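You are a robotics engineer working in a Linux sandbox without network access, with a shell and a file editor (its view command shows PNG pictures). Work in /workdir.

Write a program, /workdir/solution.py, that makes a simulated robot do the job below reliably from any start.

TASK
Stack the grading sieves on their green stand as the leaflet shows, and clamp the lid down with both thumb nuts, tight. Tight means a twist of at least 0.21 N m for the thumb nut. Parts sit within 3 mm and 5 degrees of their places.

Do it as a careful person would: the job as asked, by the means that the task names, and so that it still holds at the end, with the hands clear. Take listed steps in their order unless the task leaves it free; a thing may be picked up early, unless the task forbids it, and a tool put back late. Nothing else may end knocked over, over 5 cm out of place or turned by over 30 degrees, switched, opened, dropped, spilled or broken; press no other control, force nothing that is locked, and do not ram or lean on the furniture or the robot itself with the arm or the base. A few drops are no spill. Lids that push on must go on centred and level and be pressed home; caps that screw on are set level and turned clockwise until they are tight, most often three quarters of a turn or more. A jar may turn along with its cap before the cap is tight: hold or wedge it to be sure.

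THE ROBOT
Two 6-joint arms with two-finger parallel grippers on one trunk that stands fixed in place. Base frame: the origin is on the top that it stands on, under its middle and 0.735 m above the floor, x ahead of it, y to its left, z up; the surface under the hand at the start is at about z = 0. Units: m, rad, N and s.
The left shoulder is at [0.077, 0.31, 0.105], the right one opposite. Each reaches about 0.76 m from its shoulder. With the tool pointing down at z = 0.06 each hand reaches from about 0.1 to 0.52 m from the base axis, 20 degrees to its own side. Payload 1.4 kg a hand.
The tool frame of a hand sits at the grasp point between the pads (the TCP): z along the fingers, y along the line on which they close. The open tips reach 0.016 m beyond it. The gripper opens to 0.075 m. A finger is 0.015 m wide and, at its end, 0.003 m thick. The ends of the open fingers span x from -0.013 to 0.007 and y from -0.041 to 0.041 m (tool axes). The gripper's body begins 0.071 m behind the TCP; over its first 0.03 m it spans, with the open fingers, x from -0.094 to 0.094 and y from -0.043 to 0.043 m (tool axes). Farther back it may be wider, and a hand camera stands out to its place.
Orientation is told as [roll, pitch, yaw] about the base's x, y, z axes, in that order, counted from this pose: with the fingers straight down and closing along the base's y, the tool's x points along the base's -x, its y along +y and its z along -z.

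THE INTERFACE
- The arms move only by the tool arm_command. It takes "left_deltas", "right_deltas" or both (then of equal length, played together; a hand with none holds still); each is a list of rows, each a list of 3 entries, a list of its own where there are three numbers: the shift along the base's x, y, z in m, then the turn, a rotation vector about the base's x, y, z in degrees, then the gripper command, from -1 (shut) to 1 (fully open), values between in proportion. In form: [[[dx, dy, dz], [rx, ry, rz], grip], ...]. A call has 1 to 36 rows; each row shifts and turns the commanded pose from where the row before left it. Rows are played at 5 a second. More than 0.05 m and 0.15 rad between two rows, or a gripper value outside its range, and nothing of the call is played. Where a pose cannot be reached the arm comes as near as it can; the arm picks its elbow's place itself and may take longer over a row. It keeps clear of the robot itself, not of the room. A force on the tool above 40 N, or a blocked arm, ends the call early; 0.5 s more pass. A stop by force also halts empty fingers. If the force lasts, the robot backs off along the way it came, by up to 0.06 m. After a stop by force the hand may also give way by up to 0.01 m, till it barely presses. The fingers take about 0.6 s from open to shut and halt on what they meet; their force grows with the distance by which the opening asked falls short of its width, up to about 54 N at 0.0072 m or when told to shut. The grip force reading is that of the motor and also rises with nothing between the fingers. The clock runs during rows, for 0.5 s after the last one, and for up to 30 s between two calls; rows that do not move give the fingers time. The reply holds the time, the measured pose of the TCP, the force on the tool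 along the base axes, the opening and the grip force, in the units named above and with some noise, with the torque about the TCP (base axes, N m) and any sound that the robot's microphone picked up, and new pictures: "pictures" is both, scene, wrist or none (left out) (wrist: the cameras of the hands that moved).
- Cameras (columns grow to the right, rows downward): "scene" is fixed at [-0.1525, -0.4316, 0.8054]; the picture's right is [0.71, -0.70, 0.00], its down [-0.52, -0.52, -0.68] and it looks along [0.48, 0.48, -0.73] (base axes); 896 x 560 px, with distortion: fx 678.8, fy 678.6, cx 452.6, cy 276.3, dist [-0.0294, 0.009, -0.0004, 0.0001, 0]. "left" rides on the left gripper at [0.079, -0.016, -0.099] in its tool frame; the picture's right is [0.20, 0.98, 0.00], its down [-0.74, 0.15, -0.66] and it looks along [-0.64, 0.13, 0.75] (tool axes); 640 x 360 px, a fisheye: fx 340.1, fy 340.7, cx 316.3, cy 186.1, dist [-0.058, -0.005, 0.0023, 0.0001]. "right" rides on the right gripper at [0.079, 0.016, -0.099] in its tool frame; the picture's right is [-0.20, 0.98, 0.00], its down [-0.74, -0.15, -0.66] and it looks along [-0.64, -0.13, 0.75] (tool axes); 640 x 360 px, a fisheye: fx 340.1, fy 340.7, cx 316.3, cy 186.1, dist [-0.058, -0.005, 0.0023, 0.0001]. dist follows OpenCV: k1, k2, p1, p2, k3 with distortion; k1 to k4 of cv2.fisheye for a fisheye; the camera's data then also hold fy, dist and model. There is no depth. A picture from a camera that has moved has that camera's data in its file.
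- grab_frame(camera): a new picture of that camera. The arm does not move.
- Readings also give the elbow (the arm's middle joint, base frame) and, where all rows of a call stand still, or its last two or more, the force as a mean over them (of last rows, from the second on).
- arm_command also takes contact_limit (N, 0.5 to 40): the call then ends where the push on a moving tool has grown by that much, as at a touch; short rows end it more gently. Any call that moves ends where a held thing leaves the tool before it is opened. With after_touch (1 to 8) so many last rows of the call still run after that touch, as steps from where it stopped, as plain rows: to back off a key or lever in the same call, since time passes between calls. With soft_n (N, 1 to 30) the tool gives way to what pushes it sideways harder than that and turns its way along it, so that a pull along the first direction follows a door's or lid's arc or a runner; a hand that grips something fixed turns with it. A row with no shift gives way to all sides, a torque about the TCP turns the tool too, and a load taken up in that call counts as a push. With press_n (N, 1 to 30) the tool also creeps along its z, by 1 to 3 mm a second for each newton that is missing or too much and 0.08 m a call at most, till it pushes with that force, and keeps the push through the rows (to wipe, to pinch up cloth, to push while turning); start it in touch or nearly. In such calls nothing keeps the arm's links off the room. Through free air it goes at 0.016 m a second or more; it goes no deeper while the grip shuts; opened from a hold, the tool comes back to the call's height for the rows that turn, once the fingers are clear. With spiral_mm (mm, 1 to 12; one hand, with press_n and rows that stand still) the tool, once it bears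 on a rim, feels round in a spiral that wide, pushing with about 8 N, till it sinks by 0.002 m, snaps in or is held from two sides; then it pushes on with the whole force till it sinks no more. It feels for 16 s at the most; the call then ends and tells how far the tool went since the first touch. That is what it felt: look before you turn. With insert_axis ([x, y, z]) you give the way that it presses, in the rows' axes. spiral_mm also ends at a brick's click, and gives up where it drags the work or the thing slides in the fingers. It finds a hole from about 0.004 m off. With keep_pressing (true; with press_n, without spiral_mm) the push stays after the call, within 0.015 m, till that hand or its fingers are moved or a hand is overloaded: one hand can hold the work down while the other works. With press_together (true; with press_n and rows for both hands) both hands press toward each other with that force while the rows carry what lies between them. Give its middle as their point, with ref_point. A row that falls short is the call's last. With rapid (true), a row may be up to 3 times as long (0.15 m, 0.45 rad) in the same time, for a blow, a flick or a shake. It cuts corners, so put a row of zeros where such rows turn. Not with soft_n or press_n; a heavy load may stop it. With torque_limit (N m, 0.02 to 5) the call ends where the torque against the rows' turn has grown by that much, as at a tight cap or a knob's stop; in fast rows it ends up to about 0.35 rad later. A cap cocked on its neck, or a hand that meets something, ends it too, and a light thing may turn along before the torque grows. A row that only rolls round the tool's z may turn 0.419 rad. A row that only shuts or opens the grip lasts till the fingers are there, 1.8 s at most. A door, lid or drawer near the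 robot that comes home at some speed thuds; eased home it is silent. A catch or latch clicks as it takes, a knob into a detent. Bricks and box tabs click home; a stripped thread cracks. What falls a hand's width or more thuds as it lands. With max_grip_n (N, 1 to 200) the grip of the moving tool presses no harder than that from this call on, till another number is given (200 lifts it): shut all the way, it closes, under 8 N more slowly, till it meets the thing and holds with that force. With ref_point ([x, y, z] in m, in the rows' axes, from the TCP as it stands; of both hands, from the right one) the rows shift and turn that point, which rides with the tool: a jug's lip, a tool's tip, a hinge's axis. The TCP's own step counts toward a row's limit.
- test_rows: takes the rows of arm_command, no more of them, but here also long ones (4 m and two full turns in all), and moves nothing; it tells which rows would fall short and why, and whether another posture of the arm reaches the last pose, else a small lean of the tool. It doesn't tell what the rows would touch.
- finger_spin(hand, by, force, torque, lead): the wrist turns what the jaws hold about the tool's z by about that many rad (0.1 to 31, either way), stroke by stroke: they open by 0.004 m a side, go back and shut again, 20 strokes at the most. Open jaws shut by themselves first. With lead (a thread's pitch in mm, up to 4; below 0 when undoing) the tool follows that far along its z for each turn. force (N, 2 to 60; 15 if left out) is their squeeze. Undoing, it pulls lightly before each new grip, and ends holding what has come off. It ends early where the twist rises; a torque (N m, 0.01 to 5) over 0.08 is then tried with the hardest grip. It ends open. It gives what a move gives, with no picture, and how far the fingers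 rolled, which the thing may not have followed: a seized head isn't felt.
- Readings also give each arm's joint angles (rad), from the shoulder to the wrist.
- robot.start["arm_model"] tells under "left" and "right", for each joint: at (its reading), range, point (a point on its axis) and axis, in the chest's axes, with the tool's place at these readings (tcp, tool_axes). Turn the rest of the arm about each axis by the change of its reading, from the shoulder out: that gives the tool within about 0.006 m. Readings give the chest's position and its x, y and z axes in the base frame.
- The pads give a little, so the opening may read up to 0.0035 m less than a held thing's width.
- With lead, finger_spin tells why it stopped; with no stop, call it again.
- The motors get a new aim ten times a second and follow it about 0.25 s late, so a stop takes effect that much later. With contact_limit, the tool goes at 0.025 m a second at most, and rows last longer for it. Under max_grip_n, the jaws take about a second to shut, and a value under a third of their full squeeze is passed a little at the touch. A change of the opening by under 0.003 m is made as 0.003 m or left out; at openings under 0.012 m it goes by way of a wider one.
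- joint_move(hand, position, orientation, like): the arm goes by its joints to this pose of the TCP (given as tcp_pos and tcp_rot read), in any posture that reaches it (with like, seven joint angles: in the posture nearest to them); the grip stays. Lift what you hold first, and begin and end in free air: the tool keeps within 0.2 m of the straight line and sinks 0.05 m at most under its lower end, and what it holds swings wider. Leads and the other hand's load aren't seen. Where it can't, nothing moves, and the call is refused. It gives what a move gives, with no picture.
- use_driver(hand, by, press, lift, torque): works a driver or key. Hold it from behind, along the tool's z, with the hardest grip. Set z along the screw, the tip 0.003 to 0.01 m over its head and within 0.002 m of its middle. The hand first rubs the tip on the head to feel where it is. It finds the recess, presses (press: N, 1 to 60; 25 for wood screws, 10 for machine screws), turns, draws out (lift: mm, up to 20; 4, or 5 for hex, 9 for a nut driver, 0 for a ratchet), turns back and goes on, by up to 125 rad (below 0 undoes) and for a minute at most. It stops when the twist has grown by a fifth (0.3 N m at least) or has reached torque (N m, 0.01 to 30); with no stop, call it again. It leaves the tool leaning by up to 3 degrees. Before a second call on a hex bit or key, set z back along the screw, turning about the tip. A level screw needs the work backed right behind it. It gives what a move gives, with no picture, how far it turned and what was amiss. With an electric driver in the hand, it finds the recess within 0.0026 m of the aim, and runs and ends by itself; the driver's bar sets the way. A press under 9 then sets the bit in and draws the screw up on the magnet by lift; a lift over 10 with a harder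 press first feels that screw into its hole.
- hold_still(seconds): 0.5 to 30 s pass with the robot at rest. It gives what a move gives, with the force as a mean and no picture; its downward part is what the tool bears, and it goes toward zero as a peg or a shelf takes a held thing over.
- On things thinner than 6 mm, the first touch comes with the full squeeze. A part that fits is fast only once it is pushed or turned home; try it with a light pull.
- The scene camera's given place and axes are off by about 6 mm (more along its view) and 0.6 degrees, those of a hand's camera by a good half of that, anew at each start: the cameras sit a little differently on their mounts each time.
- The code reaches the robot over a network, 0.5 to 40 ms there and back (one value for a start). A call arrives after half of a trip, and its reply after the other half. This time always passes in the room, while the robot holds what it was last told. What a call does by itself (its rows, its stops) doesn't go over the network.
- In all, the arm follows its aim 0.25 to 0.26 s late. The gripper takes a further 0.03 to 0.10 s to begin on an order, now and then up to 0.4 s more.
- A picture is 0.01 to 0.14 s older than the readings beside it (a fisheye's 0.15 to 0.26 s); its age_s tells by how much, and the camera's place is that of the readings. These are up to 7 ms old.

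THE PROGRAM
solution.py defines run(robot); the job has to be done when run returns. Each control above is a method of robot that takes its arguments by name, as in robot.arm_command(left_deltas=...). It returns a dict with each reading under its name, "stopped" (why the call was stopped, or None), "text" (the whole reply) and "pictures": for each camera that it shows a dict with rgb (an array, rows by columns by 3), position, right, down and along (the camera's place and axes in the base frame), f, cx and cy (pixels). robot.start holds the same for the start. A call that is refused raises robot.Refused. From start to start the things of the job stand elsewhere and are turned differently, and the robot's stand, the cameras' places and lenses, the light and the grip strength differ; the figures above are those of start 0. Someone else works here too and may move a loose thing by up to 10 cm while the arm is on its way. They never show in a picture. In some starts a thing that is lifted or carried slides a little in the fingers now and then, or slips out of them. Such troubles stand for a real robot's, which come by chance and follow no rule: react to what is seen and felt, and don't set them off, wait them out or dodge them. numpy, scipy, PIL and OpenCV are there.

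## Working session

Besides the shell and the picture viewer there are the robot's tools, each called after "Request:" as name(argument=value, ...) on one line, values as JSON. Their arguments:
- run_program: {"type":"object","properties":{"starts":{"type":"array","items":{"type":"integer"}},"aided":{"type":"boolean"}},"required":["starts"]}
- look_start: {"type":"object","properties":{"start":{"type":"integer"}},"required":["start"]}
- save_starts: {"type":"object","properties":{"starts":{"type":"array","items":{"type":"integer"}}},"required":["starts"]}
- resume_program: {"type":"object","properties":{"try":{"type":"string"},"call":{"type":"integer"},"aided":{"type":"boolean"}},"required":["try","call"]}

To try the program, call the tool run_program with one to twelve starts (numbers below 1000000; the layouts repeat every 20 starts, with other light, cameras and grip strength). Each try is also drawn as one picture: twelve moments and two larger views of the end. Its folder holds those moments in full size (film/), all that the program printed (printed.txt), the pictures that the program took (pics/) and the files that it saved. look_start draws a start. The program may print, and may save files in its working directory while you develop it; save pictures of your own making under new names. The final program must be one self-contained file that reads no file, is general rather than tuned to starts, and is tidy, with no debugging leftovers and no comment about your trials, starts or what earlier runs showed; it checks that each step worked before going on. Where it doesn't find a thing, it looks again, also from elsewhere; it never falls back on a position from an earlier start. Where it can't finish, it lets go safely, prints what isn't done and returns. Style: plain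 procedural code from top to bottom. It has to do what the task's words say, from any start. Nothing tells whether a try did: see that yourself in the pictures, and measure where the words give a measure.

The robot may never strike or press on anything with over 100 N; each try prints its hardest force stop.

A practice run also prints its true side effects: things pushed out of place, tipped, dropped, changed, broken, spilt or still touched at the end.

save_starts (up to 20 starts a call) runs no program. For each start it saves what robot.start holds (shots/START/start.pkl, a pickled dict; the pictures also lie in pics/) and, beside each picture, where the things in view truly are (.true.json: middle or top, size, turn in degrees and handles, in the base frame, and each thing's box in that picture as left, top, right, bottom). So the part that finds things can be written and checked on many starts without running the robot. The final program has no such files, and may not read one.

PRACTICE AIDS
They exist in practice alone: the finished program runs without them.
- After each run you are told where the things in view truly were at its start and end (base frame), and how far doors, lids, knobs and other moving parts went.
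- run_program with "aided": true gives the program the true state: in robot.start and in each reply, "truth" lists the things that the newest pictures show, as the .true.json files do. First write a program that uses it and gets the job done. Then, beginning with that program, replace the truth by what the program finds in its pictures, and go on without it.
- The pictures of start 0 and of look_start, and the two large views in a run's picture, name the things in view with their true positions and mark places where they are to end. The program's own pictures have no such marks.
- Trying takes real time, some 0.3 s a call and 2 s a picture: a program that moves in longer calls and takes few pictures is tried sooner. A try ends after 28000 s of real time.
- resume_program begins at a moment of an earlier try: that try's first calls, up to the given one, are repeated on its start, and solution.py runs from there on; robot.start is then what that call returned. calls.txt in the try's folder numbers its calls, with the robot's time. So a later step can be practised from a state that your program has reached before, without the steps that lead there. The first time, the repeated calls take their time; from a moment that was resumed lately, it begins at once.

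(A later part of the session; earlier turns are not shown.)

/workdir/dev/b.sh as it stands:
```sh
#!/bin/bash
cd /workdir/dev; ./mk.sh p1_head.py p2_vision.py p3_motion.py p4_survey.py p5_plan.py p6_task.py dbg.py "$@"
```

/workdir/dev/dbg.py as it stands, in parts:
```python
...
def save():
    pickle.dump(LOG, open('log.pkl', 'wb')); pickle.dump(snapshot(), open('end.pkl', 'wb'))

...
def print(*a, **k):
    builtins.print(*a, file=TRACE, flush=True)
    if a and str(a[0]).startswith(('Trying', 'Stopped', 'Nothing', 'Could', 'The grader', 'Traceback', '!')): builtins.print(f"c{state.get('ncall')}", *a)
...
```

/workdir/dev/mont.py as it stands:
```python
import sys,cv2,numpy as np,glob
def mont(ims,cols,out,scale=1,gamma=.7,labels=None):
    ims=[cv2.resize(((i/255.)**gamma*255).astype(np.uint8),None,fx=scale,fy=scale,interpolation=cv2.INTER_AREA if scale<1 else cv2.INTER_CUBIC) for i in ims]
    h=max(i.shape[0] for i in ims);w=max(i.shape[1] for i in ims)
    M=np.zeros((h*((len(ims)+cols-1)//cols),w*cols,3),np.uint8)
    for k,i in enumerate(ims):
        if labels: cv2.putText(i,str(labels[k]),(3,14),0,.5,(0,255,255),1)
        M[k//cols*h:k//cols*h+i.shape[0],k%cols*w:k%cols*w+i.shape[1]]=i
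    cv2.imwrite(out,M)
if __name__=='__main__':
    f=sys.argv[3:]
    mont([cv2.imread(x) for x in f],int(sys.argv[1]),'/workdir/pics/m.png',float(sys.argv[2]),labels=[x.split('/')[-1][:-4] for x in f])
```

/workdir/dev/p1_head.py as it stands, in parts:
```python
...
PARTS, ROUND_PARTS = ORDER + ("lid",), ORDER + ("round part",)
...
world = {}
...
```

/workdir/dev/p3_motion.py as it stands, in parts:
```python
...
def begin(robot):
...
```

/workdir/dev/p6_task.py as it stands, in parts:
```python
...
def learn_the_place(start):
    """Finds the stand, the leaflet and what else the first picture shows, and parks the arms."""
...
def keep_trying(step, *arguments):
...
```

Request:
run_program(starts=[600,601,602,603,604,605,606,607,608,609])

```text
start 600: the program ran to its end; ended at 801 s after 558 calls; force stops 0; side effects: none; picture: runs/055_start600/film.png
truly, at the start (base frame, m): catch pan middle [0.281, -0.074, 0.03], turned -90.0 degrees; fine sieve middle [0.303, 0.426, 0.03], turned 32.0 degrees; medium sieve middle [0.337, -0.286, 0.03], turned 20.0 degrees; coarse sieve middle [0.281, 0.266, 0.03], turned -90.0 degrees; clamp lid middle [0.441, -0.109, 0.03], turned -78.0 degrees; thumb nut middle [0.488, 0.386, 0.018], turned 18.0 degrees; thumb nut middle [0.389, 0.248, 0.018], turned -149.0 degrees; sieve work board middle [0.351, 0.096, 0.005], turned -90.0 degrees; sieve stand middle [0.391, 0.096, 0.101], turned -90.0 degrees; sieve leaflet middle [0.626, 0.029, 0.133], turned -89.0 degrees
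truly, at the end (base frame, m): catch pan middle [0.392, 0.096, 0.048], turned -63.0 degrees; fine sieve middle [0.393, 0.096, 0.082], turned -20.0 degrees; medium sieve middle [0.392, 0.096, 0.116], turned 41.0 degrees; coarse sieve middle [0.392, 0.096, 0.15], turned -161.0 degrees; clamp lid middle [0.391, 0.096, 0.183], turned -90.0 degrees; thumb nut middle [0.391, 0.166, 0.189], turned 97.0 degrees; thumb nut middle [0.391, 0.026, 0.189], turned 120.0 degrees
The first nut took a twist of 0.68 N m.
The second nut took a twist of 0.74 N m.
The first nut took a twist of 0.62 N m.
The second nut took a twist of 0.63 N m.
The grader is stacked and both nuts are tight.

start 601: the program ran to its end; ended at 1044 s after 687 calls; force stops 0; side effects: none; picture: runs/055_start601/film.png
truly, at the start (base frame, m): catch pan middle [0.231, -0.024, 0.03], turned -90.0 degrees; fine sieve middle [0.251, 0.475, 0.03], turned 134.0 degrees; medium sieve middle [0.219, -0.218, 0.03], turned 130.0 degrees; coarse sieve middle [0.231, 0.316, 0.03], turned -90.0 degrees; clamp lid middle [0.391, -0.059, 0.03], turned -78.0 degrees; thumb nut middle [0.236, 0.17, 0.018], turned -46.0 degrees; thumb nut middle [0.459, 0.309, 0.014], turned 84.0 degrees; sieve stand middle [0.341, 0.146, 0.101], turned -90.0 degrees; sieve work board middle [0.301, 0.146, 0.005], turned -90.0 degrees; sieve leaflet middle [0.571, 0.015, 0.133], turned -90.0 degrees
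truly, at the end (base frame, m): catch pan middle [0.342, 0.146, 0.048], turned -79.0 degrees; fine sieve middle [0.342, 0.147, 0.082], turned -57.0 degrees; medium sieve middle [0.342, 0.147, 0.116], turned 178.0 degrees; coarse sieve middle [0.341, 0.147, 0.15], turned -161.0 degrees; clamp lid middle [0.341, 0.146, 0.183], turned -89.0 degrees; thumb nut middle [0.341, 0.076, 0.189], turned -137.0 degrees; thumb nut middle [0.341, 0.216, 0.189], turned -42.0 degrees; sieve work board middle [0.301, 0.146, 0.005], turned -90.0 degrees; sieve stand middle [0.341, 0.146, 0.101], turned -90.0 degrees
Trying again: the pan is nowhere to be seen.
Trying again: the left arm did not get there (stopped in row 18 (left hand): the held thing left the tool; the commanded pose is now the measured one).
Trying again: no hand can take the second nut as it lies.
Trying again: no hand can take the second nut as it lies.
Trying again: no hand can take the second nut as it lies.
The first nut took a twist of 0.61 N m.
The second nut took a twist of 0.66 N m.
The first nut took a twist of 0.63 N m.
The second nut took a twist of 0.63 N m.
The grader is stacked and both nuts are tight.

start 602: the program ran to its end; ended at 1011 s after 682 calls; force stops 0; side effects: none; picture: runs/055_start602/film.png
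truly, at the start (base frame, m): catch pan middle [0.231, -0.124, 0.03], turned -90.0 degrees; fine sieve middle [0.348, 0.376, 0.03], turned -95.0 degrees; medium sieve middle [0.24, -0.263, 0.03], turned 142.0 degrees; coarse sieve middle [0.231, 0.216, 0.03], turned -90.0 degrees; clamp lid middle [0.391, -0.159, 0.03], turned -78.0 degrees; thumb nut middle [0.23, 0.132, 0.018], turned -145.0 degrees; thumb nut middle [0.491, 0.232, 0.009], turned -175.0 degrees; sieve leaflet middle [0.571, -0.107, 0.133], turned -89.0 degrees; sieve stand middle [0.341, 0.046, 0.101], turned -90.0 degrees; sieve work board middle [0.301, 0.046, 0.005], turned -90.0 degrees
truly, at the end (base frame, m): catch pan middle [0.342, 0.046, 0.048], turned -50.0 degrees; fine sieve middle [0.343, 0.046, 0.082], turned -154.0 degrees; medium sieve middle [0.342, 0.046, 0.116], turned -128.0 degrees; coarse sieve middle [0.342, 0.046, 0.15], turned -171.0 degrees; clamp lid middle [0.341, 0.046, 0.183], turned -90.0 degrees; thumb nut middle [0.341, -0.023, 0.189], turned 160.0 degrees; thumb nut middle [0.342, 0.117, 0.189], turned 145.0 degrees
Trying again: the medium is not where it was.
Trying again: the medium has slipped.
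Trying again: the right arm did not get there (stopped in row 6 (right hand): the held thing left the tool; the commanded pose is now the measured one).
The first nut took a twist of 0.60 N m.
The second nut took a twist of 0.60 N m.
The first nut took a twist of 0.64 N m.
The second nut took a twist of 0.66 N m.
The grader is stacked and both nuts are tight.

start 603: the program ran to its end; ended at 736 s after 505 calls; force stops 0; side effects: none; picture: runs/055_start603/film.png
truly, at the start (base frame, m): catch pan middle [0.231, 0.026, 0.03], turned -90.0 degrees; fine sieve middle [0.381, 0.522, 0.03], turned 115.0 degrees; medium sieve middle [0.241, -0.105, 0.03], turned 95.0 degrees; coarse sieve middle [0.231, 0.366, 0.03], turned -90.0 degrees; clamp lid middle [0.36, -0.058, 0.03], turned 89.0 degrees; thumb nut middle [0.239, 0.485, 0.018], turned -177.0 degrees; thumb nut middle [0.425, 0.365, 0.018], turned 148.0 degrees; sieve work board middle [0.301, 0.196, 0.005], turned -90.0 degrees; sieve stand middle [0.341, 0.196, 0.101], turned -90.0 degrees
truly, at the end (base frame, m): catch pan middle [0.342, 0.196, 0.048], turned -102.0 degrees; fine sieve middle [0.341, 0.197, 0.082], turned -27.0 degrees; medium sieve middle [0.341, 0.198, 0.116], turned 154.0 degrees; coarse sieve middle [0.341, 0.197, 0.15], turned -94.0 degrees; clamp lid middle [0.341, 0.197, 0.183], turned 90.0 degrees; thumb nut middle [0.34, 0.126, 0.189], turned 34.0 degrees; thumb nut middle [0.341, 0.266, 0.189], turned 143.0 degrees; sieve work board middle [0.301, 0.196, 0.005], turned -90.0 degrees; sieve stand middle [0.341, 0.196, 0.101], turned -90.0 degrees
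The first nut took a twist of 0.58 N m.
The second nut took a twist of 0.72 N m.
The first nut took a twist of 0.62 N m.
The second nut took a twist of 0.63 N m.
The grader is stacked and both nuts are tight.

start 604: the program ran to its end; ended at 867 s after 581 calls; force stops 0; side effects: none; picture: runs/055_start604/film.png
truly, at the start (base frame, m): catch pan middle [0.231, 0.026, 0.03], turned -90.0 degrees; fine sieve middle [0.324, 0.563, 0.03], turned 55.0 degrees; medium sieve middle [0.257, -0.203, 0.03], turned 117.0 degrees; coarse sieve middle [0.231, 0.366, 0.03], turned -90.0 degrees; clamp lid middle [0.391, -0.009, 0.03], turned -78.0 degrees; thumb nut middle [0.439, 0.486, 0.018], turned 94.0 degrees; thumb nut middle [0.384, 0.324, 0.018], turned -34.0 degrees; sieve work board middle [0.301, 0.196, 0.005], turned -90.0 degrees; sieve stand middle [0.341, 0.196, 0.101], turned -90.0 degrees; sieve leaflet middle [0.57, 0.048, 0.133], turned -90.0 degrees
truly, at the end (base frame, m): catch pan middle [0.342, 0.196, 0.048], turned -60.0 degrees; fine sieve middle [0.341, 0.196, 0.082], turned -27.0 degrees; medium sieve middle [0.341, 0.196, 0.116], turned 162.0 degrees; coarse sieve middle [0.341, 0.196, 0.15], turned -163.0 degrees; clamp lid middle [0.34, 0.195, 0.183], turned -90.0 degrees; thumb nut middle [0.34, 0.126, 0.189], turned 60.0 degrees; thumb nut middle [0.341, 0.266, 0.189], turned 156.0 degrees; sieve work board middle [0.301, 0.196, 0.005], turned -90.0 degrees; sieve stand middle [0.341, 0.196, 0.101], turned -90.0 degrees
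Trying again: the left arm did not get there (stopped in row 14 (left hand): the held thing left the tool; the commanded pose is now the measured one).
Trying again: no hand can take the second nut as it lies.
Trying again: no hand can take the second nut as it lies.
Trying again: no hand can take the second nut as it lies.
Trying again: the left arm did not get there (stopped in row 6 (left hand): the held thing left the tool; the commanded pose is now the measured one).
The first nut took a twist of 0.61 N m.
The second nut took a twist of 0.60 N m.
The first nut took a twist of 0.64 N m.
The second nut took a twist of 0.64 N m.
The grader is stacked and both nuts are tight.

start 605: the program ran to its end; ended at 947 s after 656 calls; force stops 0; side effects: none; picture: runs/055_start605/film.png
truly, at the start (base frame, m): catch pan middle [0.231, -0.024, 0.03], turned -90.0 degrees; fine sieve middle [0.387, 0.463, 0.03], turned -170.0 degrees; medium sieve middle [0.21, -0.208, 0.03], turned 111.0 degrees; coarse sieve middle [0.231, 0.316, 0.03], turned -90.0 degrees; clamp lid middle [0.391, -0.059, 0.03], turned -78.0 degrees; thumb nut middle [0.342, 0.347, 0.018], turned -168.0 degrees; thumb nut middle [0.435, 0.198, 0.018], turned 103.0 degrees; sieve stand middle [0.341, 0.146, 0.101], turned -90.0 degrees; sieve work board middle [0.301, 0.146, 0.005], turned -90.0 degrees; sieve leaflet middle [0.574, 0.03, 0.133], turned -91.0 degrees
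truly, at the end (base frame, m): catch pan middle [0.342, 0.146, 0.048], turned -77.0 degrees; fine sieve middle [0.342, 0.147, 0.082], turned 127.0 degrees; medium sieve middle [0.341, 0.148, 0.116], turned 179.0 degrees; coarse sieve middle [0.341, 0.147, 0.15], turned -174.0 degrees; clamp lid middle [0.341, 0.147, 0.183], turned -91.0 degrees; thumb nut middle [0.341, 0.077, 0.189], turned 81.0 degrees; thumb nut middle [0.342, 0.217, 0.189], turned 140.0 degrees; sieve work board middle [0.301, 0.146, 0.005], turned -90.0 degrees; sieve stand middle [0.341, 0.147, 0.101], turned -91.0 degrees
Trying again: the coarse is not where it was.
The first nut took a twist of 0.57 N m.
The second nut took a twist of 0.56 N m.
The first nut took a twist of 0.60 N m.
The second nut took a twist of 0.47 N m.
The grader is stacked and both nuts are tight.

start 606: the program ran to its end; ended at 1533 s after 605 calls; force stops 0; side effects: none; picture: runs/055_start606/film.png
truly, at the start (base frame, m): catch pan middle [0.287, -0.092, 0.03], turned 74.0 degrees; fine sieve middle [0.341, 0.42, 0.03], turned 40.0 degrees; medium sieve middle [0.287, -0.261, 0.03], turned 64.0 degrees; coarse sieve middle [0.324, 0.253, 0.03], turned -89.0 degrees; clamp lid middle [0.441, -0.109, 0.03], turned -78.0 degrees; thumb nut middle [0.453, 0.373, 0.018], turned 72.0 degrees; thumb nut middle [0.556, 0.266, 0.009], turned 62.0 degrees; sieve leaflet middle [0.625, -0.032, 0.133], turned -91.0 degrees; sieve work board middle [0.351, 0.096, 0.005], turned -90.0 degrees; sieve stand middle [0.391, 0.096, 0.101], turned -90.0 degrees
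truly, at the end (base frame, m): catch pan middle [0.392, 0.096, 0.048], turned 121.0 degrees; fine sieve middle [0.392, 0.096, 0.082], turned -12.0 degrees; medium sieve middle [0.392, 0.095, 0.116], turned 176.0 degrees; coarse sieve middle [0.392, 0.096, 0.15], turned -63.0 degrees; clamp lid middle [0.509, 0.019, 0.023], turned -81.0 degrees; thumb nut middle [0.453, 0.373, 0.018], turned 71.0 degrees; thumb nut middle [0.556, 0.266, 0.009], turned 62.0 degrees
Trying again: the left arm did not get there (stopped in row 9 (left hand): the held thing left the tool; the commanded pose is now the measured one).
Trying again: the lid is nowhere to be seen.
Trying again: the lid is nowhere to be seen.
Trying again: the lid is nowhere to be seen.
Trying again: the lid is nowhere to be seen.
Trying again: the lid is nowhere to be seen.
Stopped because the lid is nowhere to be seen. Not done: stack the lid, clamp the lid with both nuts.

start 607: the program ran to its end; ended at 860 s after 590 calls; force stops 0; side effects: none; picture: runs/055_start607/film.png
truly, at the start (base frame, m): catch pan middle [0.305, -0.083, 0.03], turned 88.0 degrees; fine sieve middle [0.382, 0.432, 0.03], turned 178.0 degrees; medium sieve middle [0.262, -0.253, 0.03], turned 156.0 degrees; coarse sieve middle [0.317, 0.292, 0.03], turned -65.0 degrees; clamp lid middle [0.441, -0.109, 0.03], turned -78.0 degrees; thumb nut middle [0.294, 0.121, 0.018], turned -29.0 degrees; thumb nut middle [0.509, 0.239, 0.013], turned 118.0 degrees; sieve stand middle [0.391, 0.096, 0.101], turned -90.0 degrees; sieve work board middle [0.351, 0.096, 0.005], turned -90.0 degrees; sieve leaflet middle [0.621, -0.008, 0.133], turned -89.0 degrees
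truly, at the end (base frame, m): catch pan middle [0.392, 0.096, 0.048], turned 160.0 degrees; fine sieve middle [0.393, 0.096, 0.082], turned 117.0 degrees; medium sieve middle [0.392, 0.095, 0.116], turned -112.0 degrees; coarse sieve middle [0.392, 0.096, 0.15], turned -126.0 degrees; clamp lid middle [0.391, 0.096, 0.183], turned -90.0 degrees; thumb nut middle [0.39, 0.026, 0.189], turned -111.0 degrees; thumb nut middle [0.391, 0.166, 0.189], turned 156.0 degrees
The first nut took a twist of 0.62 N m.
The second nut took a twist of 0.60 N m.
The first nut took a twist of 0.59 N m.
The second nut took a twist of 0.60 N m.
The grader is stacked and both nuts are tight.

start 608: the program ran to its end; ended at 765 s after 516 calls; force stops 0; side effects: none; picture: runs/055_start608/film.png
truly, at the start (base frame, m): catch pan middle [0.236, -0.057, 0.03], turned -76.0 degrees; fine sieve middle [0.338, 0.513, 0.03], turned -154.0 degrees; medium sieve middle [0.298, -0.253, 0.03], turned 52.0 degrees; coarse sieve middle [0.231, 0.316, 0.03], turned -90.0 degrees; clamp lid middle [0.391, -0.059, 0.03], turned -78.0 degrees; thumb nut middle [0.429, 0.375, 0.018], turned -8.0 degrees; thumb nut middle [0.495, 0.291, 0.009], turned -93.0 degrees; sieve work board middle [0.301, 0.146, 0.005], turned -90.0 degrees; sieve stand middle [0.341, 0.146, 0.101], turned -90.0 degrees; sieve leaflet middle [0.569, 0.046, 0.133], turned -89.0 degrees
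truly, at the end (base frame, m): catch pan middle [0.341, 0.145, 0.048], turned -85.0 degrees; fine sieve middle [0.341, 0.145, 0.082], turned 135.0 degrees; medium sieve middle [0.341, 0.146, 0.116], turned 102.0 degrees; coarse sieve middle [0.341, 0.146, 0.15], turned -163.0 degrees; clamp lid middle [0.341, 0.145, 0.183], turned -90.0 degrees; thumb nut middle [0.341, 0.076, 0.189], turned -121.0 degrees; thumb nut middle [0.342, 0.216, 0.189], turned -127.0 degrees; sieve work board middle [0.301, 0.146, 0.005], turned -90.0 degrees; sieve stand middle [0.341, 0.146, 0.101], turned -90.0 degrees
The first nut took a twist of 0.66 N m.
The second nut took a twist of 0.63 N m.
The first nut took a twist of 0.69 N m.
The second nut took a twist of 0.64 N m.
The grader is stacked and both nuts are tight.

start 609: the program ran to its end; ended at 943 s after 642 calls; force stops 0; side effects: none; picture: runs/055_start609/film.png
truly, at the start (base frame, m): catch pan middle [0.245, -0.137, 0.03], turned 170.0 degrees; fine sieve middle [0.256, 0.41, 0.03], turned -31.0 degrees; medium sieve middle [0.269, -0.329, 0.03], turned 86.0 degrees; coarse sieve middle [0.274, 0.208, 0.03], turned 2.0 degrees; clamp lid middle [0.391, -0.159, 0.03], turned -78.0 degrees; thumb nut middle [0.412, 0.297, 0.018], turned 96.0 degrees; thumb nut middle [0.459, 0.231, 0.013], turned -23.0 degrees; sieve stand middle [0.341, 0.046, 0.101], turned -90.0 degrees; sieve leaflet middle [0.566, -0.074, 0.133], turned -90.0 degrees; sieve work board middle [0.301, 0.046, 0.005], turned -90.0 degrees
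truly, at the end (base frame, m): catch pan middle [0.342, 0.046, 0.048], turned -118.0 degrees; fine sieve middle [0.342, 0.046, 0.082], turned -163.0 degrees; medium sieve middle [0.342, 0.046, 0.116], turned -152.0 degrees; coarse sieve middle [0.341, 0.045, 0.15], turned 31.0 degrees; clamp lid middle [0.341, 0.045, 0.183], turned -90.0 degrees; thumb nut middle [0.341, -0.024, 0.189], turned -86.0 degrees; thumb nut middle [0.341, 0.116, 0.189], turned -93.0 degrees
Trying again: the first nut is not where it was.
The first nut took a twist of 0.63 N m.
The second nut took a twist of 0.65 N m.
The first nut took a twist of 0.65 N m.
The second nut took a twist of 0.62 N m.
The first nut took a twist of 0.63 N m.
The grader is stacked and both nuts are tight.
```

View /workdir/runs/055_start606/film.png

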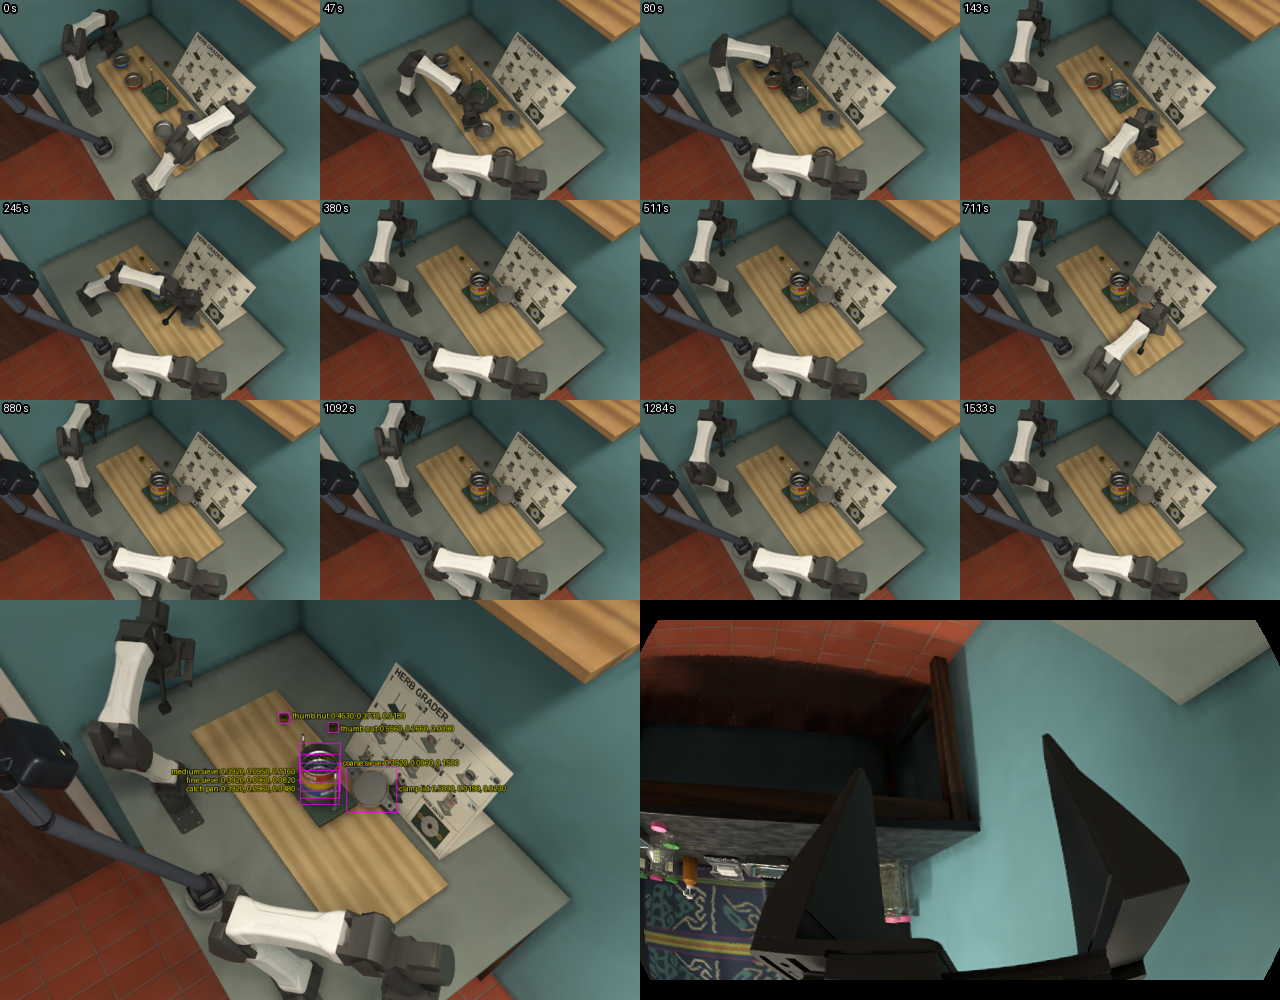

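```bash
cd /workdir/runs/055_start606; ls pics | wc -l; grep -n "left the tool\|thud" calls.txt | head; ls pics/*.png | sed 's/.*\///' | sort -n | tr '\n' ' '; sed -n 245,275p calls.txt | cut -c1-160
```

```text
304
000_left.png 000_right.png 000_scene.png 006_scene.png 007_scene.png 010_right.png 018_left.png 022_left.png 034_left.png 036_left.png 041_left.png 044_left.png 050_left.png 064_left.png 069_left.png 073_left.png 077_left.png 084_left.png 087_left.png 090_left.png 094_left.png 099_left.png 112_left.png 116_left.png 121_right.png 126_right.png 132_right.png 136_right.png 139_right.png 145_right.png 159_right.png 164_right.png 170_left.png 175_left.png 183_left.png 185_left.png 189_left.png 192_left.png 197_left.png 210_left.png 214_left.png 218_left.png 223_left.png 232_left.png 236_scene.png 242_right.png 247_left.png 251_right.png 256_right.png 259_right.png 264_left.png 269_right.png 272_right.png 278_left.png 283_left.png 290_right.png 295_right.png 299_right.png 303_left.png 306_left.png 310_left.png 313_left.png 314_scene.png 318_right.png 322_left.png 328_right.png 331_right.png 334_right.png 339_left.png 344_right.png 349_left.png 353_left.png 356_left.png 363_right.png 367_right.png 370_right.png 375_left.png 379_left.png 382_left.png 385_left.png 386_scene.png 390_right.png 395_left.png 400_right.png 403_right.png 406_right.png 409_right.png 412_right.png 416_right.png 422_left.png 425_left.png 431_right.png 435_right.png 439_right.png 444_left.png 448_left.png 451_left.png 455_left.png 456_scene.png 460_right.png 464_left.png 468_right.png 472_right.png 475_right.png 479_left.png 483_right.png 488_left.png 492_left.png 495_left.png 500_right.png 505_right.png 509_right.png 513_left.png 516_left.png 519_left.png 523_left.png 524_scene.png 528_right.png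 532_left.png 537_right.png 540_right.png 544_right.png 549_left.png 553_right.png 556_right.png 563_left.png 566_left.png 572_right.png 576_right.png 579_right.png 584_left.png 588_left.png 591_left.png 594_left.png 595_scene.png 599_right.png 603_left.png 607_right.png 610_right.png 613_right.png 618_left.png 622_right.png 625_right.png 630_left.png 633_left.png 639_right.png 643_right.png 646_right.png 650_left.png 653_left.png 657_left.png 660_left.png 245 402.9 s arm_command
246 403.9 s hold_still
247 403.9 s grab_frame
248 412.0 s arm_command
249 419.9 s arm_command
250 421.7 s arm_command
251 422.7 s hold_still
252 423.7 s hold_still
253 423.7 s grab_frame
254 435.0 s arm_command
255 436.1 s arm_command
256 437.2 s hold_still
257 438.2 s hold_still
258 438.2 s grab_frame
259 444.1 s arm_command
260 445.1 s hold_still
261 445.1 s grab_frame
262 450.7 s arm_command
263 454.6 s arm_command
264 455.6 s hold_still
265 455.6 s grab_frame
266 461.1 s arm_command
267 462.1 s hold_still
268 462.1 s grab_frame
269 468.8 s arm_command
270 469.8 s hold_still
271 469.9 s grab_frame
272 476.3 s arm_command
273 477.3 s hold_still
274 477.3 s grab_frame
275 481.0 s grab_frame
```

```bash
cd /workdir; P=runs/055_start606/pics; python3 dev/mont.py 3 0.8 $P/232_left.png $P/242_right.png $P/251_right.png $P/256_right.png $P/259_right.png $P/269_right.png $P/272_right.png $P/290_right.png $P/295_right.png; sed -n 228,238p runs/055_start606/calls.txt
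```

```text
228 338.6 s arm_command
229 343.1 s arm_command
230 344.2 s hold_still
231 344.2 s grab_frame
232 353.0 s arm_command
233 356.4 s arm_command
234 357.4 s hold_still
235 357.4 s grab_frame
236 367.6 s arm_command
237 368.7 s hold_still
238 368.7 s grab_frame
```

View /workdir/pics/m.png

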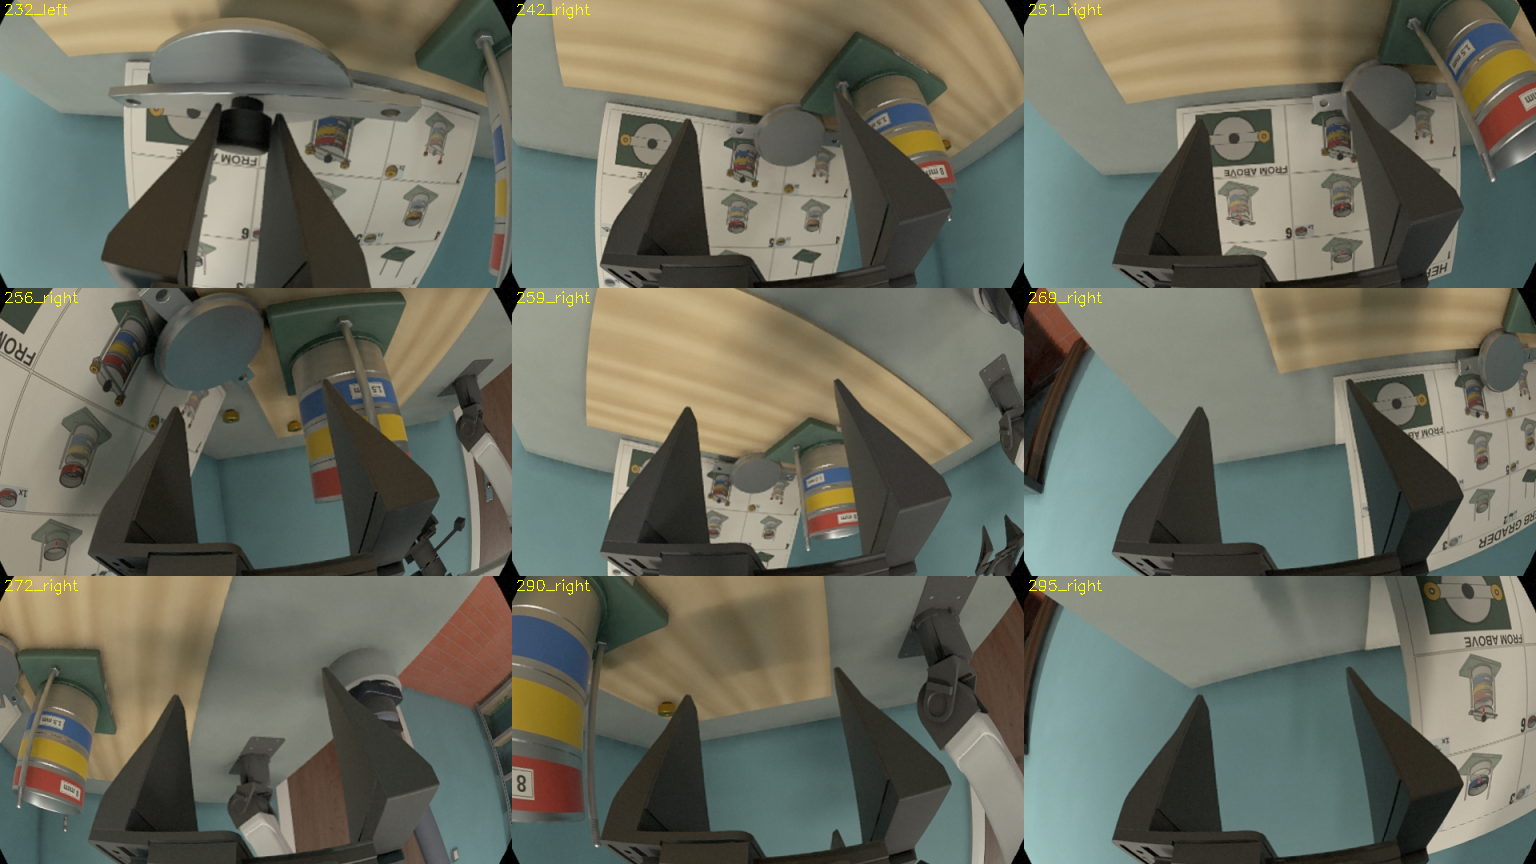

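```bash
cd /workdir/dev; cat > xfind.py <<'E'
def stack(name): raise SystemExit
_kt = keep_trying
def run(robot):
    begin(robot); learn_the_place(robot.start)
    for name in PARTS: keep_trying(find, name)
    print('!', {k: np.round(v[0] * 1e3).tolist() for k, v in world['things'].items()}); save()
E
./b.sh xfind.py; cd ..; P=runs/055_start601/pics; ls $P/*.png | sed 's/.*\///' | sort -n | head -30 | tr '\n' ' '
```

```text
000_left.png 000_right.png 000_scene.png 007_scene.png 011_right.png 016_left.png 022_right.png 026_right.png 030_right.png 034_right.png 038_right.png 042_right.png 047_left.png 052_left.png 058_left.png 064_right.png 069_left.png 073_left.png 078_right.png 084_left.png 089_right.png 090_scene.png 093_right.png 097_right.png 101_right.png 108_right.png 111_right.png 114_right.png 120_right.png 136_right.png 
```

Request:
run_program(starts=[601], aided=true)

```text
start 601: the program ran to its end; ended at 183 s after 87 calls; force stops 0; side effects: none; picture: runs/056_start601/film.png
truly, at the start (base frame, m): catch pan middle [0.231, -0.024, 0.03], turned -90.0 degrees; fine sieve middle [0.251, 0.475, 0.03], turned 134.0 degrees; medium sieve middle [0.219, -0.218, 0.03], turned 130.0 degrees; coarse sieve middle [0.231, 0.316, 0.03], turned -90.0 degrees; clamp lid middle [0.391, -0.059, 0.03], turned -78.0 degrees; thumb nut middle [0.236, 0.17, 0.018], turned -46.0 degrees; thumb nut middle [0.459, 0.309, 0.014], turned 84.0 degrees; sieve stand middle [0.341, 0.146, 0.101], turned -90.0 degrees; sieve work board middle [0.301, 0.146, 0.005], turned -90.0 degrees; sieve leaflet middle [0.571, 0.015, 0.133], turned -90.0 degrees
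truly, at the end (base frame, m): catch pan middle [0.231, -0.024, 0.03], turned -90.0 degrees; fine sieve middle [0.251, 0.475, 0.03], turned 134.0 degrees; medium sieve middle [0.219, -0.218, 0.03], turned 130.0 degrees; coarse sieve middle [0.231, 0.316, 0.03], turned -90.0 degrees; clamp lid middle [0.391, -0.059, 0.03], turned -78.0 degrees; thumb nut middle [0.236, 0.17, 0.018], turned -46.0 degrees; thumb nut middle [0.459, 0.309, 0.014], turned 84.0 degrees; sieve work board middle [0.301, 0.146, 0.005], turned -90.0 degrees; sieve stand middle [0.341, 0.146, 0.101], turned -90.0 degrees; sieve leaflet middle [0.571, 0.015, 0.133], turned -90.0 degrees
c50 Trying again: the pan is nowhere to be seen.
c63 ! {'lid': [387.0, -43.0, 9.0], 'coarse': [229.0, 333.0, 9.0], 'fine': [250.0, 490.0, 9.0], 'first nut': [234.0, 187.0, 9.0], 'second nut': [445.0, 316.0, 23.0], 'pan': [227.0, -8.0, 9.0], 'medium': [212.0, -202.0, 9.0]}
```

```bash
cd /workdir; grep -v "look_at" runs/056_start601/trace.txt | cut -c1-170 | head -70; P=runs/056_start601; python3 dev/mont.py 2 0.8 $P/pics/000_scene.png $P/pics/007_scene.png $P/look000.jpg $P/look002.jpg
```

```text
   lid lid 0.85 185 [386.7 -42.8   9. ]<yaw 102 tilt 0>
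>> find c4 t10.2 pan
   sieve fine 0.68 150 [249.7 490.6   9. ]<yaw 0 tilt 0>
   look0 c6 r ok d [-4.3 14.6 -1. ] [-1.5 -0.6 -2.2] sd [0.6 0.6 1.1] board:127/0.96 plate:53/0.79 seat:16/1.00 rods:2/1.00
   sieve coarse 0.43 128 [225.2 322.3   9. ]<yaw 0 tilt 0>
   sieve pan 0.58 92 [227.6  -7.    9. ]<yaw 0 tilt 0>
   sieve fine 0.42 108 [250.7 500.5   9. ]<yaw 0 tilt 0>
   look1 c9 l ok d [-2.9 15.6  1.2] [ 1.  -1.  -0.7] sd [1.3 2.  0.7] board:65/0.94 plate:30/0.43 seat:5/1.00 rods:28/0.79
   sieve fine 0.67 150 [250.  490.3   9. ]<yaw 0 tilt 0>
   look2 c12 r ok d [ 5.7 -1.6 -2.7] [-1.5  0.5 -0.1] sd [0.3 0.3 0.5] board:97/0.96 plate:106/0.96 seat:33/0.91 rods:40/0.97 tips:16/0.56
   sieve coarse 0.32 149 [227.3 326.2   9. ]<yaw 0 tilt 0>
   sieve fine 0.51 129 [249.8 496.4   9. ]<yaw 0 tilt 0>
   sieve pan 0.31 103 [244.6 429.9   9. ]<yaw 0 tilt 0>
   sieve pan 0.43 20 [712.6 354.4   0. ]<yaw 0 tilt 0>
   look3 c14 r ok d [-2.1  2.4  1.3] [-0.4  1.5  0.3] sd [0.3 0.4 0.4] board:111/0.77 plate:109/0.81 seat:36/0.92 rods:47/0.98 tips:10/1.00
   look4 c16 r ok d [-0.  -1.1 -1.4] [-0.  -0.1  0. ] sd [0.4 0.5 0.7] board:148/0.94 plate:109/0.90 seat:40/0.90 rods:70/0.94
   sieve pan 0.57 120 [227.3  -7.8   9. ]<yaw 0 tilt 0>
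   look5 c18 r ok d [-0.3 -0.1 -2.4] [-0.3 -0.3  0.1] sd [0.3 0.3 0.4] board:79/0.95 plate:47/0.94 seat:15/1.00 rods:40/1.00 tips:24/1.00
   sieve coarse 0.71 156 [228.8 333.2   9. ]<yaw 0 tilt 0>
   sieve fine 0.57 142 [249.7 494.3   9. ]<yaw 0 tilt 0>
   look6 c20 r ok d [-0.1 -1.2 -0.8] [-0.6 -0.3  0.4] sd [0.3 0.6 0.4] board:101/0.89 plate:96/0.98 seat:40/0.95 rods:80/0.99 tips:42/1.00
   sieve coarse 0.36 134 [231.2 318.    9. ]<yaw 0 tilt 0>
   sieve pan 0.31 109 [224.5 242.9   9. ]<yaw 0 tilt 0>
   sieve pan 0.36 89 [340.5 424.7   9. ]<yaw 0 tilt 0>
   look7 c22 r ok d [-0.1 -0.8  2.3] [ 0.4 -0.1  0.2] sd [0.3 0.4 0.4] board:94/0.91 plate:114/0.96 seat:40/0.95 rods:80/0.95 tips:42/0.90
   sieve coarse 0.40 95 [227.5 323.8   9. ]<yaw 0 tilt 0>
   sieve pan 0.34 80 [228.2 253.9   9. ]<yaw 0 tilt 0>
   sieve fine 0.34 60 [246.6 474.2   9. ]<yaw 0 tilt 0>
   look8 c26 l ok d [-1.9  1.1  0.8] [-0.1  0.4 -0.5] sd [0.9 0.6 0.5] board:70/0.93 plate:45/0.80 seat:13/1.00 rods:36/1.00 tips:24/1.00
   sieve pan 0.31 103 [464.8 210.8   0. ]<yaw 0 tilt 0>
   sieve pan 0.30 84 [499.3 189.4   0. ]<yaw 0 tilt 0>
   look9 c28 l ok d [-4.3  3.7 -3.1] [ 0.2 -0.5 -0.2] sd [1.6 2.6 1.3] board:57/0.91
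   sieve medium 0.67 156 [ 215.9 -200.4    9. ]<yaw 0 tilt 0>
   look10 c31 l ok d [ 0.6 -0.2  0.4] [-0.  -0.1 -0.2] sd [0.9 1.5 1. ] board:49/0.98
   sieve fine 0.65 140 [250.5 490.3   9. ]<yaw 0 tilt 0>
   look11 c34 r ok d [ 1.5 -0.8  0.8] [ 0.1  0.1 -0.4] sd [1.2 0.6 0.9] board:63/0.95 plate:35/1.00 seat:7/1.00 rods:1/1.00
   look12 c37 l ok d [0.6 0.1 0.7] [ 0.1 -0.2  0. ] sd [1.4 1.3 1.3] board:36/0.97
   look13 c39 l LOST d [-0.2 -0.  -0.1] [ 0. -0.  0.] sd [1.2 1.7 1.6] board:15/1.00
   look14 c42 r LOST d [-0.  0. -0.] [-0. -0.  0.] sd [2.1 2.3 1.7] 
   look15 c46 l LOST d [ 0.5 -1.2  0.3] [-0.  -0.  -0.1] sd [2.  1.4 1.6] board:10/1.00
   look16 c50 r ok d [0.4 1.  0.1] [ 0.  -0.1  0.3] sd [2.2 1.5 1.5] board:25/1.00
   sieve pan 0.55 8 [616.5 -95.3   0. ]<yaw 0 tilt 0>
Trying again: the pan is nowhere to be seen.
>> recover c50 t137.9
>> find c50 t137.9 pan
   sieve fine 0.65 150 [249.7 490.5   9. ]<yaw 0 tilt 0>
   sieve pan 0.33 68 [ 495.4 -102.2    0. ]<yaw 0 tilt 0>
   nut 6 0.95 44 [234.5 186.9   9.1]<yaw -0 tilt 6>
   nut 89 0.70 45 [445.2 316.3  23.1]<yaw 33 tilt 89>
   look17 c52 r ok d [-0.2 -0.7 -0.3] [-0.  -0.  -0.1] sd [0.6 0.6 0.7] board:116/0.95 plate:92/0.91 seat:39/0.95 rods:52/0.96 tips:16/1.00
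   sieve pan 0.59 111 [227.2  -7.5   9. ]<yaw 0 tilt 0>
   sieve coarse 0.43 125 [224.2 323.8   9. ]<yaw 0 tilt 0>
   sieve pan 0.33 98 [202.9 246.2   9. ]<yaw 0 tilt 0>
   look18 c55 l ok d [-1.3  0.3 -0.5] [-0.2 -0.2  0. ] sd [1.1 1.8 0.6] board:60/0.97
   sieve fine 0.65 144 [249.9 491.2   9. ]<yaw 0 tilt 0>
   look19 c58 r ok d [-0.3  0.1  0.2] [ 0.1 -0.1  0.1] sd [0.3 0.3 0.4] board:100/0.94 plate:111/0.95 seat:39/0.92 rods:42/0.98 tips:24/0.54
   sieve coarse 0.36 150 [228.6 325.8   9. ]<yaw 0 tilt 0>
   sieve fine 0.52 125 [249.4 496.4   9. ]<yaw 0 tilt 0>
   sieve pan 0.38 84 [251.2 430.7   9. ]<yaw 0 tilt 0>
   sieve pan 0.30 11 [718.7 363.4   0. ]<yaw 0 tilt 0>
   sieve pan 0.38 12 [760.2 399.5   0. ]<yaw 0 tilt 0>
   look20 c60 r ok d [0.2 0.  0.3] [-0.  -0.1 -0. ] sd [0.3 0.4 0.4] board:88/0.90 plate:108/0.69 seat:36/0.86 rods:47/0.87 tips:6/0.33
   look21 c63 l ok d [-2.8 -1.9 -1.3] [ 0.5 -0.2  0.4] sd [0.4 0.5 0.8] board:64/1.00 plate:77/0.97 seat:40/1.00 rods:40/1.00 tips:24/0.92
   sieve pan 0.69 119 [227.1  -7.7   9. ]<yaw 0 tilt 0>
   sieve medium 0.59 96 [ 212.  -201.9    9. ]<yaw 0 tilt 0>
   sieve pan 0.30 77 [ 194.8 -140.4    9. ]<yaw 0 tilt 0>
>> find c63 t182.7 fine
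>> find c63 t182.7 medium
>> find c63 t182.7 coarse
>> find c63 t182.7 lid
```

View /workdir/pics/m.png

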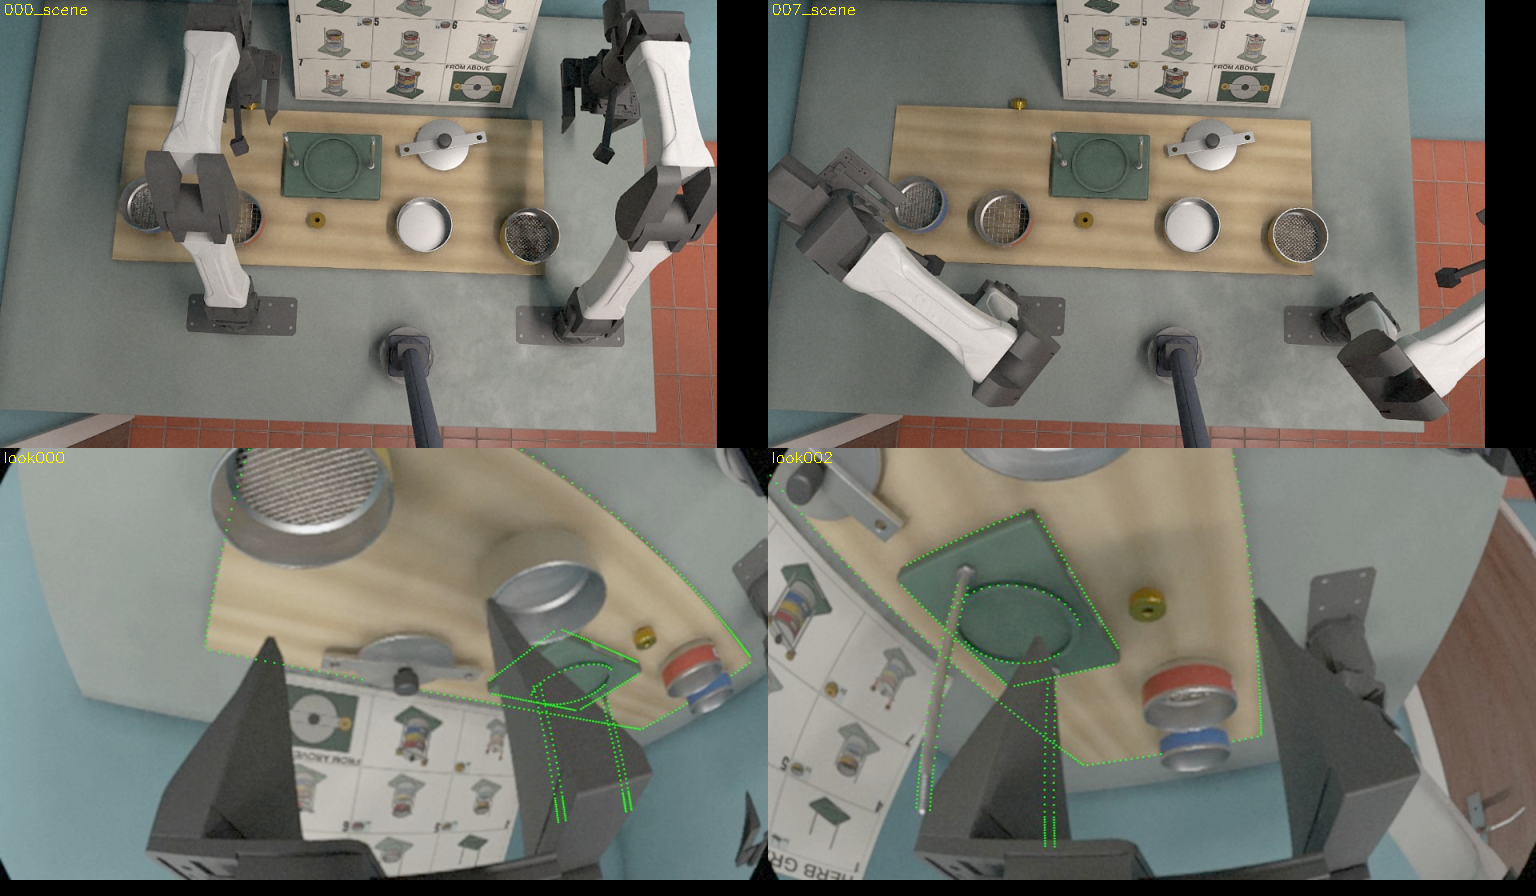

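```bash
cd /workdir/runs; cat > ../dev/t_panq.py <<'E'
import glob,re,numpy as np,collections
T=collections.defaultdict(list);F=collections.defaultdict(list)
for f in sorted(glob.glob('/workdir/runs/0[45]*/trace.txt')):
    lines=open(f).read().split('\n')
    loc={}
    for n in ('pan','fine','medium','coarse'):
        for i,l in enumerate(lines):
            m=re.search(r' %s:\d+/([\d.]+).*\| %s \[([^\]]*)\]'%(n,n),l)
            if m: 
                loc[n]=(i,np.array(m.group(2).split(),float),float(m.group(1))); break
    for i,l in enumerate(lines):
        m=re.match(r'\s+sieve (\w+) ([\d.]+) (\d+) \[([^\]]*)\]',l)
        if m and m.group(1) in loc and i<loc[m.group(1)][0] and loc[m.group(1)][2]>0.55 and int(m.group(3))>50:
            n=m.group(1); p=np.array(m.group(4).split(),float); d=np.linalg.norm((p-loc[n][1])[:2])
            (T if d<20 else F)[n=='pan'].append((float(m.group(2)),int(m.group(3)),f[14:26],n,np.round(p).tolist()))
for k in (True,False):
    print('pan' if k else 'sieve','true',len(T[k]),np.histogram([t[0] for t in T[k]],np.arange(.3,1.01,.05))[0])
    print('      false',len(F[k]),np.histogram([t[0] for t in F[k]],np.arange(.3,1.01,.05))[0])
    print(sorted(F[k])[::-1][:12])
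E
python3 ../dev/t_panq.py
```

```text
pan true 222 [ 4  7  5  2  7 20 52 74 37 10  4  0  0  0]
      false 627 [219 121 113  86  52  30   4   2   0   0   0   0   0   0]
[(0.66, 77, '051_start570', 'pan', [376.0, 339.0, 9.0]), (0.66, 68, '052_start577', 'pan', [221.0, -116.0, 9.0]), (0.61, 65, '054_start574', 'pan', [333.0, 355.0, 9.0]), (0.61, 63, '052_start574', 'pan', [332.0, 356.0, 9.0]), (0.6, 79, '049_start551', 'pan', [444.0, 332.0, 9.0]), (0.6, 62, '053_start574', 'pan', [333.0, 355.0, 9.0]), (0.59, 79, '049_start551', 'pan', [443.0, 332.0, 9.0]), (0.59, 69, '052_start574', 'pan', [336.0, 354.0, 9.0]), (0.58, 100, '050_start561', 'pan', [384.0, -37.0, 9.0]), (0.58, 91, '045_start540', 'pan', [409.0, -126.0, 9.0]), (0.58, 79, '049_start551', 'pan', [443.0, 332.0, 9.0]), (0.58, 75, '051_start567', 'pan', [368.0, 414.0, 9.0])]
sieve true 599 [ 11  12  22  57  34  58 128 152  98  21   4   2   0   0]
      false 25 [19  5  1  0  0  0  0  0  0  0  0  0  0  0]
[(0.43, 142, '051_start571', 'fine', [325.0, 124.0, 26.0]), (0.37, 139, '050_start558', 'fine', [326.0, 28.0, 26.0]), (0.36, 139, '050_start558', 'fine', [326.0, 28.0, 26.0]), (0.36, 139, '050_start558', 'fine', [326.0, 28.0, 26.0]), (0.36, 82, '052_start579', 'coarse', [335.0, -638.0, 0.0]), (0.35, 107, '045_start536', 'fine', [414.0, 467.0, 9.0]), (0.34, 144, '053_start581', 'fine', [317.0, 117.0, 26.0]), (0.34, 144, '052_start581', 'fine', [317.0, 117.0, 26.0]), (0.34, 139, '045_start538', 'fine', [319.0, 33.0, 26.0]), (0.34, 121, '044_start520', 'fine', [369.0, 73.0, 26.0]), (0.34, 110, '046_start536', 'fine', [414.0, 467.0, 9.0]), (0.34, 108, '050_start556', 'fine', [406.0, 446.0, 9.0])]
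```

```bash
cd /workdir/runs; cat > ../dev/t_slips.py <<'E'
import glob,re,collections
C=collections.Counter(); n=0; ns=0
for f in sorted(glob.glob('/workdir/runs/0[345]*/trace.txt')):
    t=open(f).read()
    if '! drop' in t or '>> tighten' not in t and 'Stopped' not in t: continue
    n+=1; cur=None; step=None; ev=[]
    for l in t.split('\n'):
        m=re.match(r'>> (\w+) c\d+ t\S+ ?(.*)',l)
        if m:
            step=m.group(1)
            if step in('stack','start_nut'): cur=m.group(2).split()[-1]
        if l.startswith('Trying') and ('left the tool' in l or 'has slipped' in l or 'hangs' in l) and step!='tighten':
            r=re.search(r'row (\d+)',l); ev.append((cur,step,r.group(1) if r else 's')); C[cur,step]+=1
    ns+=bool(ev)
    if ev or 'Stopped' in t: print(f[14:26],ev,[l[:70] for l in t.split('\n') if l.startswith('Stopped')])
print(n,ns,C)
E
python3 ../dev/t_slips.py
```

```text
031_start410 [] ['Stopped because the first nut is not where it was. Not done: clamp the']
037_start456 [('nut', 'pick', '5'), ('nut', 'pick', '5')] []
038_start460 [('nut', 'pick', '8')] []
044_start529 [('pan', 'pick', '5')] []
045_start536 [] ['Stopped because no hand can take the first nut as it lies. Not done: c']
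045_start540 [('nut', 'pick', '5')] []
046_start534 [('medium', 'pick', '5')] []
049_start545 [('nut', 'pick', '5')] []
049_start548 [('nut', 'pick', '6')] []
049_start551 [('lid', 'insert', '2')] ['Stopped because the lid is nowhere to be seen. Not done: stack the lid']
049_start553 [('medium', 'insert', 's')] []
049_start555 [('nut', 'pick', '6'), ('nut', 'put_down', '4'), ('nut', 'pick', '6'), ('nut', 'put_down', '9'), ('nut', 'pick', '6')] ['Stopped because the second nut is not where it was. Not done: clamp th']
051_start570 [('coarse', 'pick', '5'), ('nut', 'pick', '5')] []
051_start572 [('medium', 'pick', 's')] []
73 12 Counter({('nut', 'pick'): 10, ('medium', 'pick'): 2, ('nut', 'put_down'): 2, ('pan', 'pick'): 1, ('lid', 'insert'): 1, ('medium', 'insert'): 1, ('coarse', 'pick'): 1})
```

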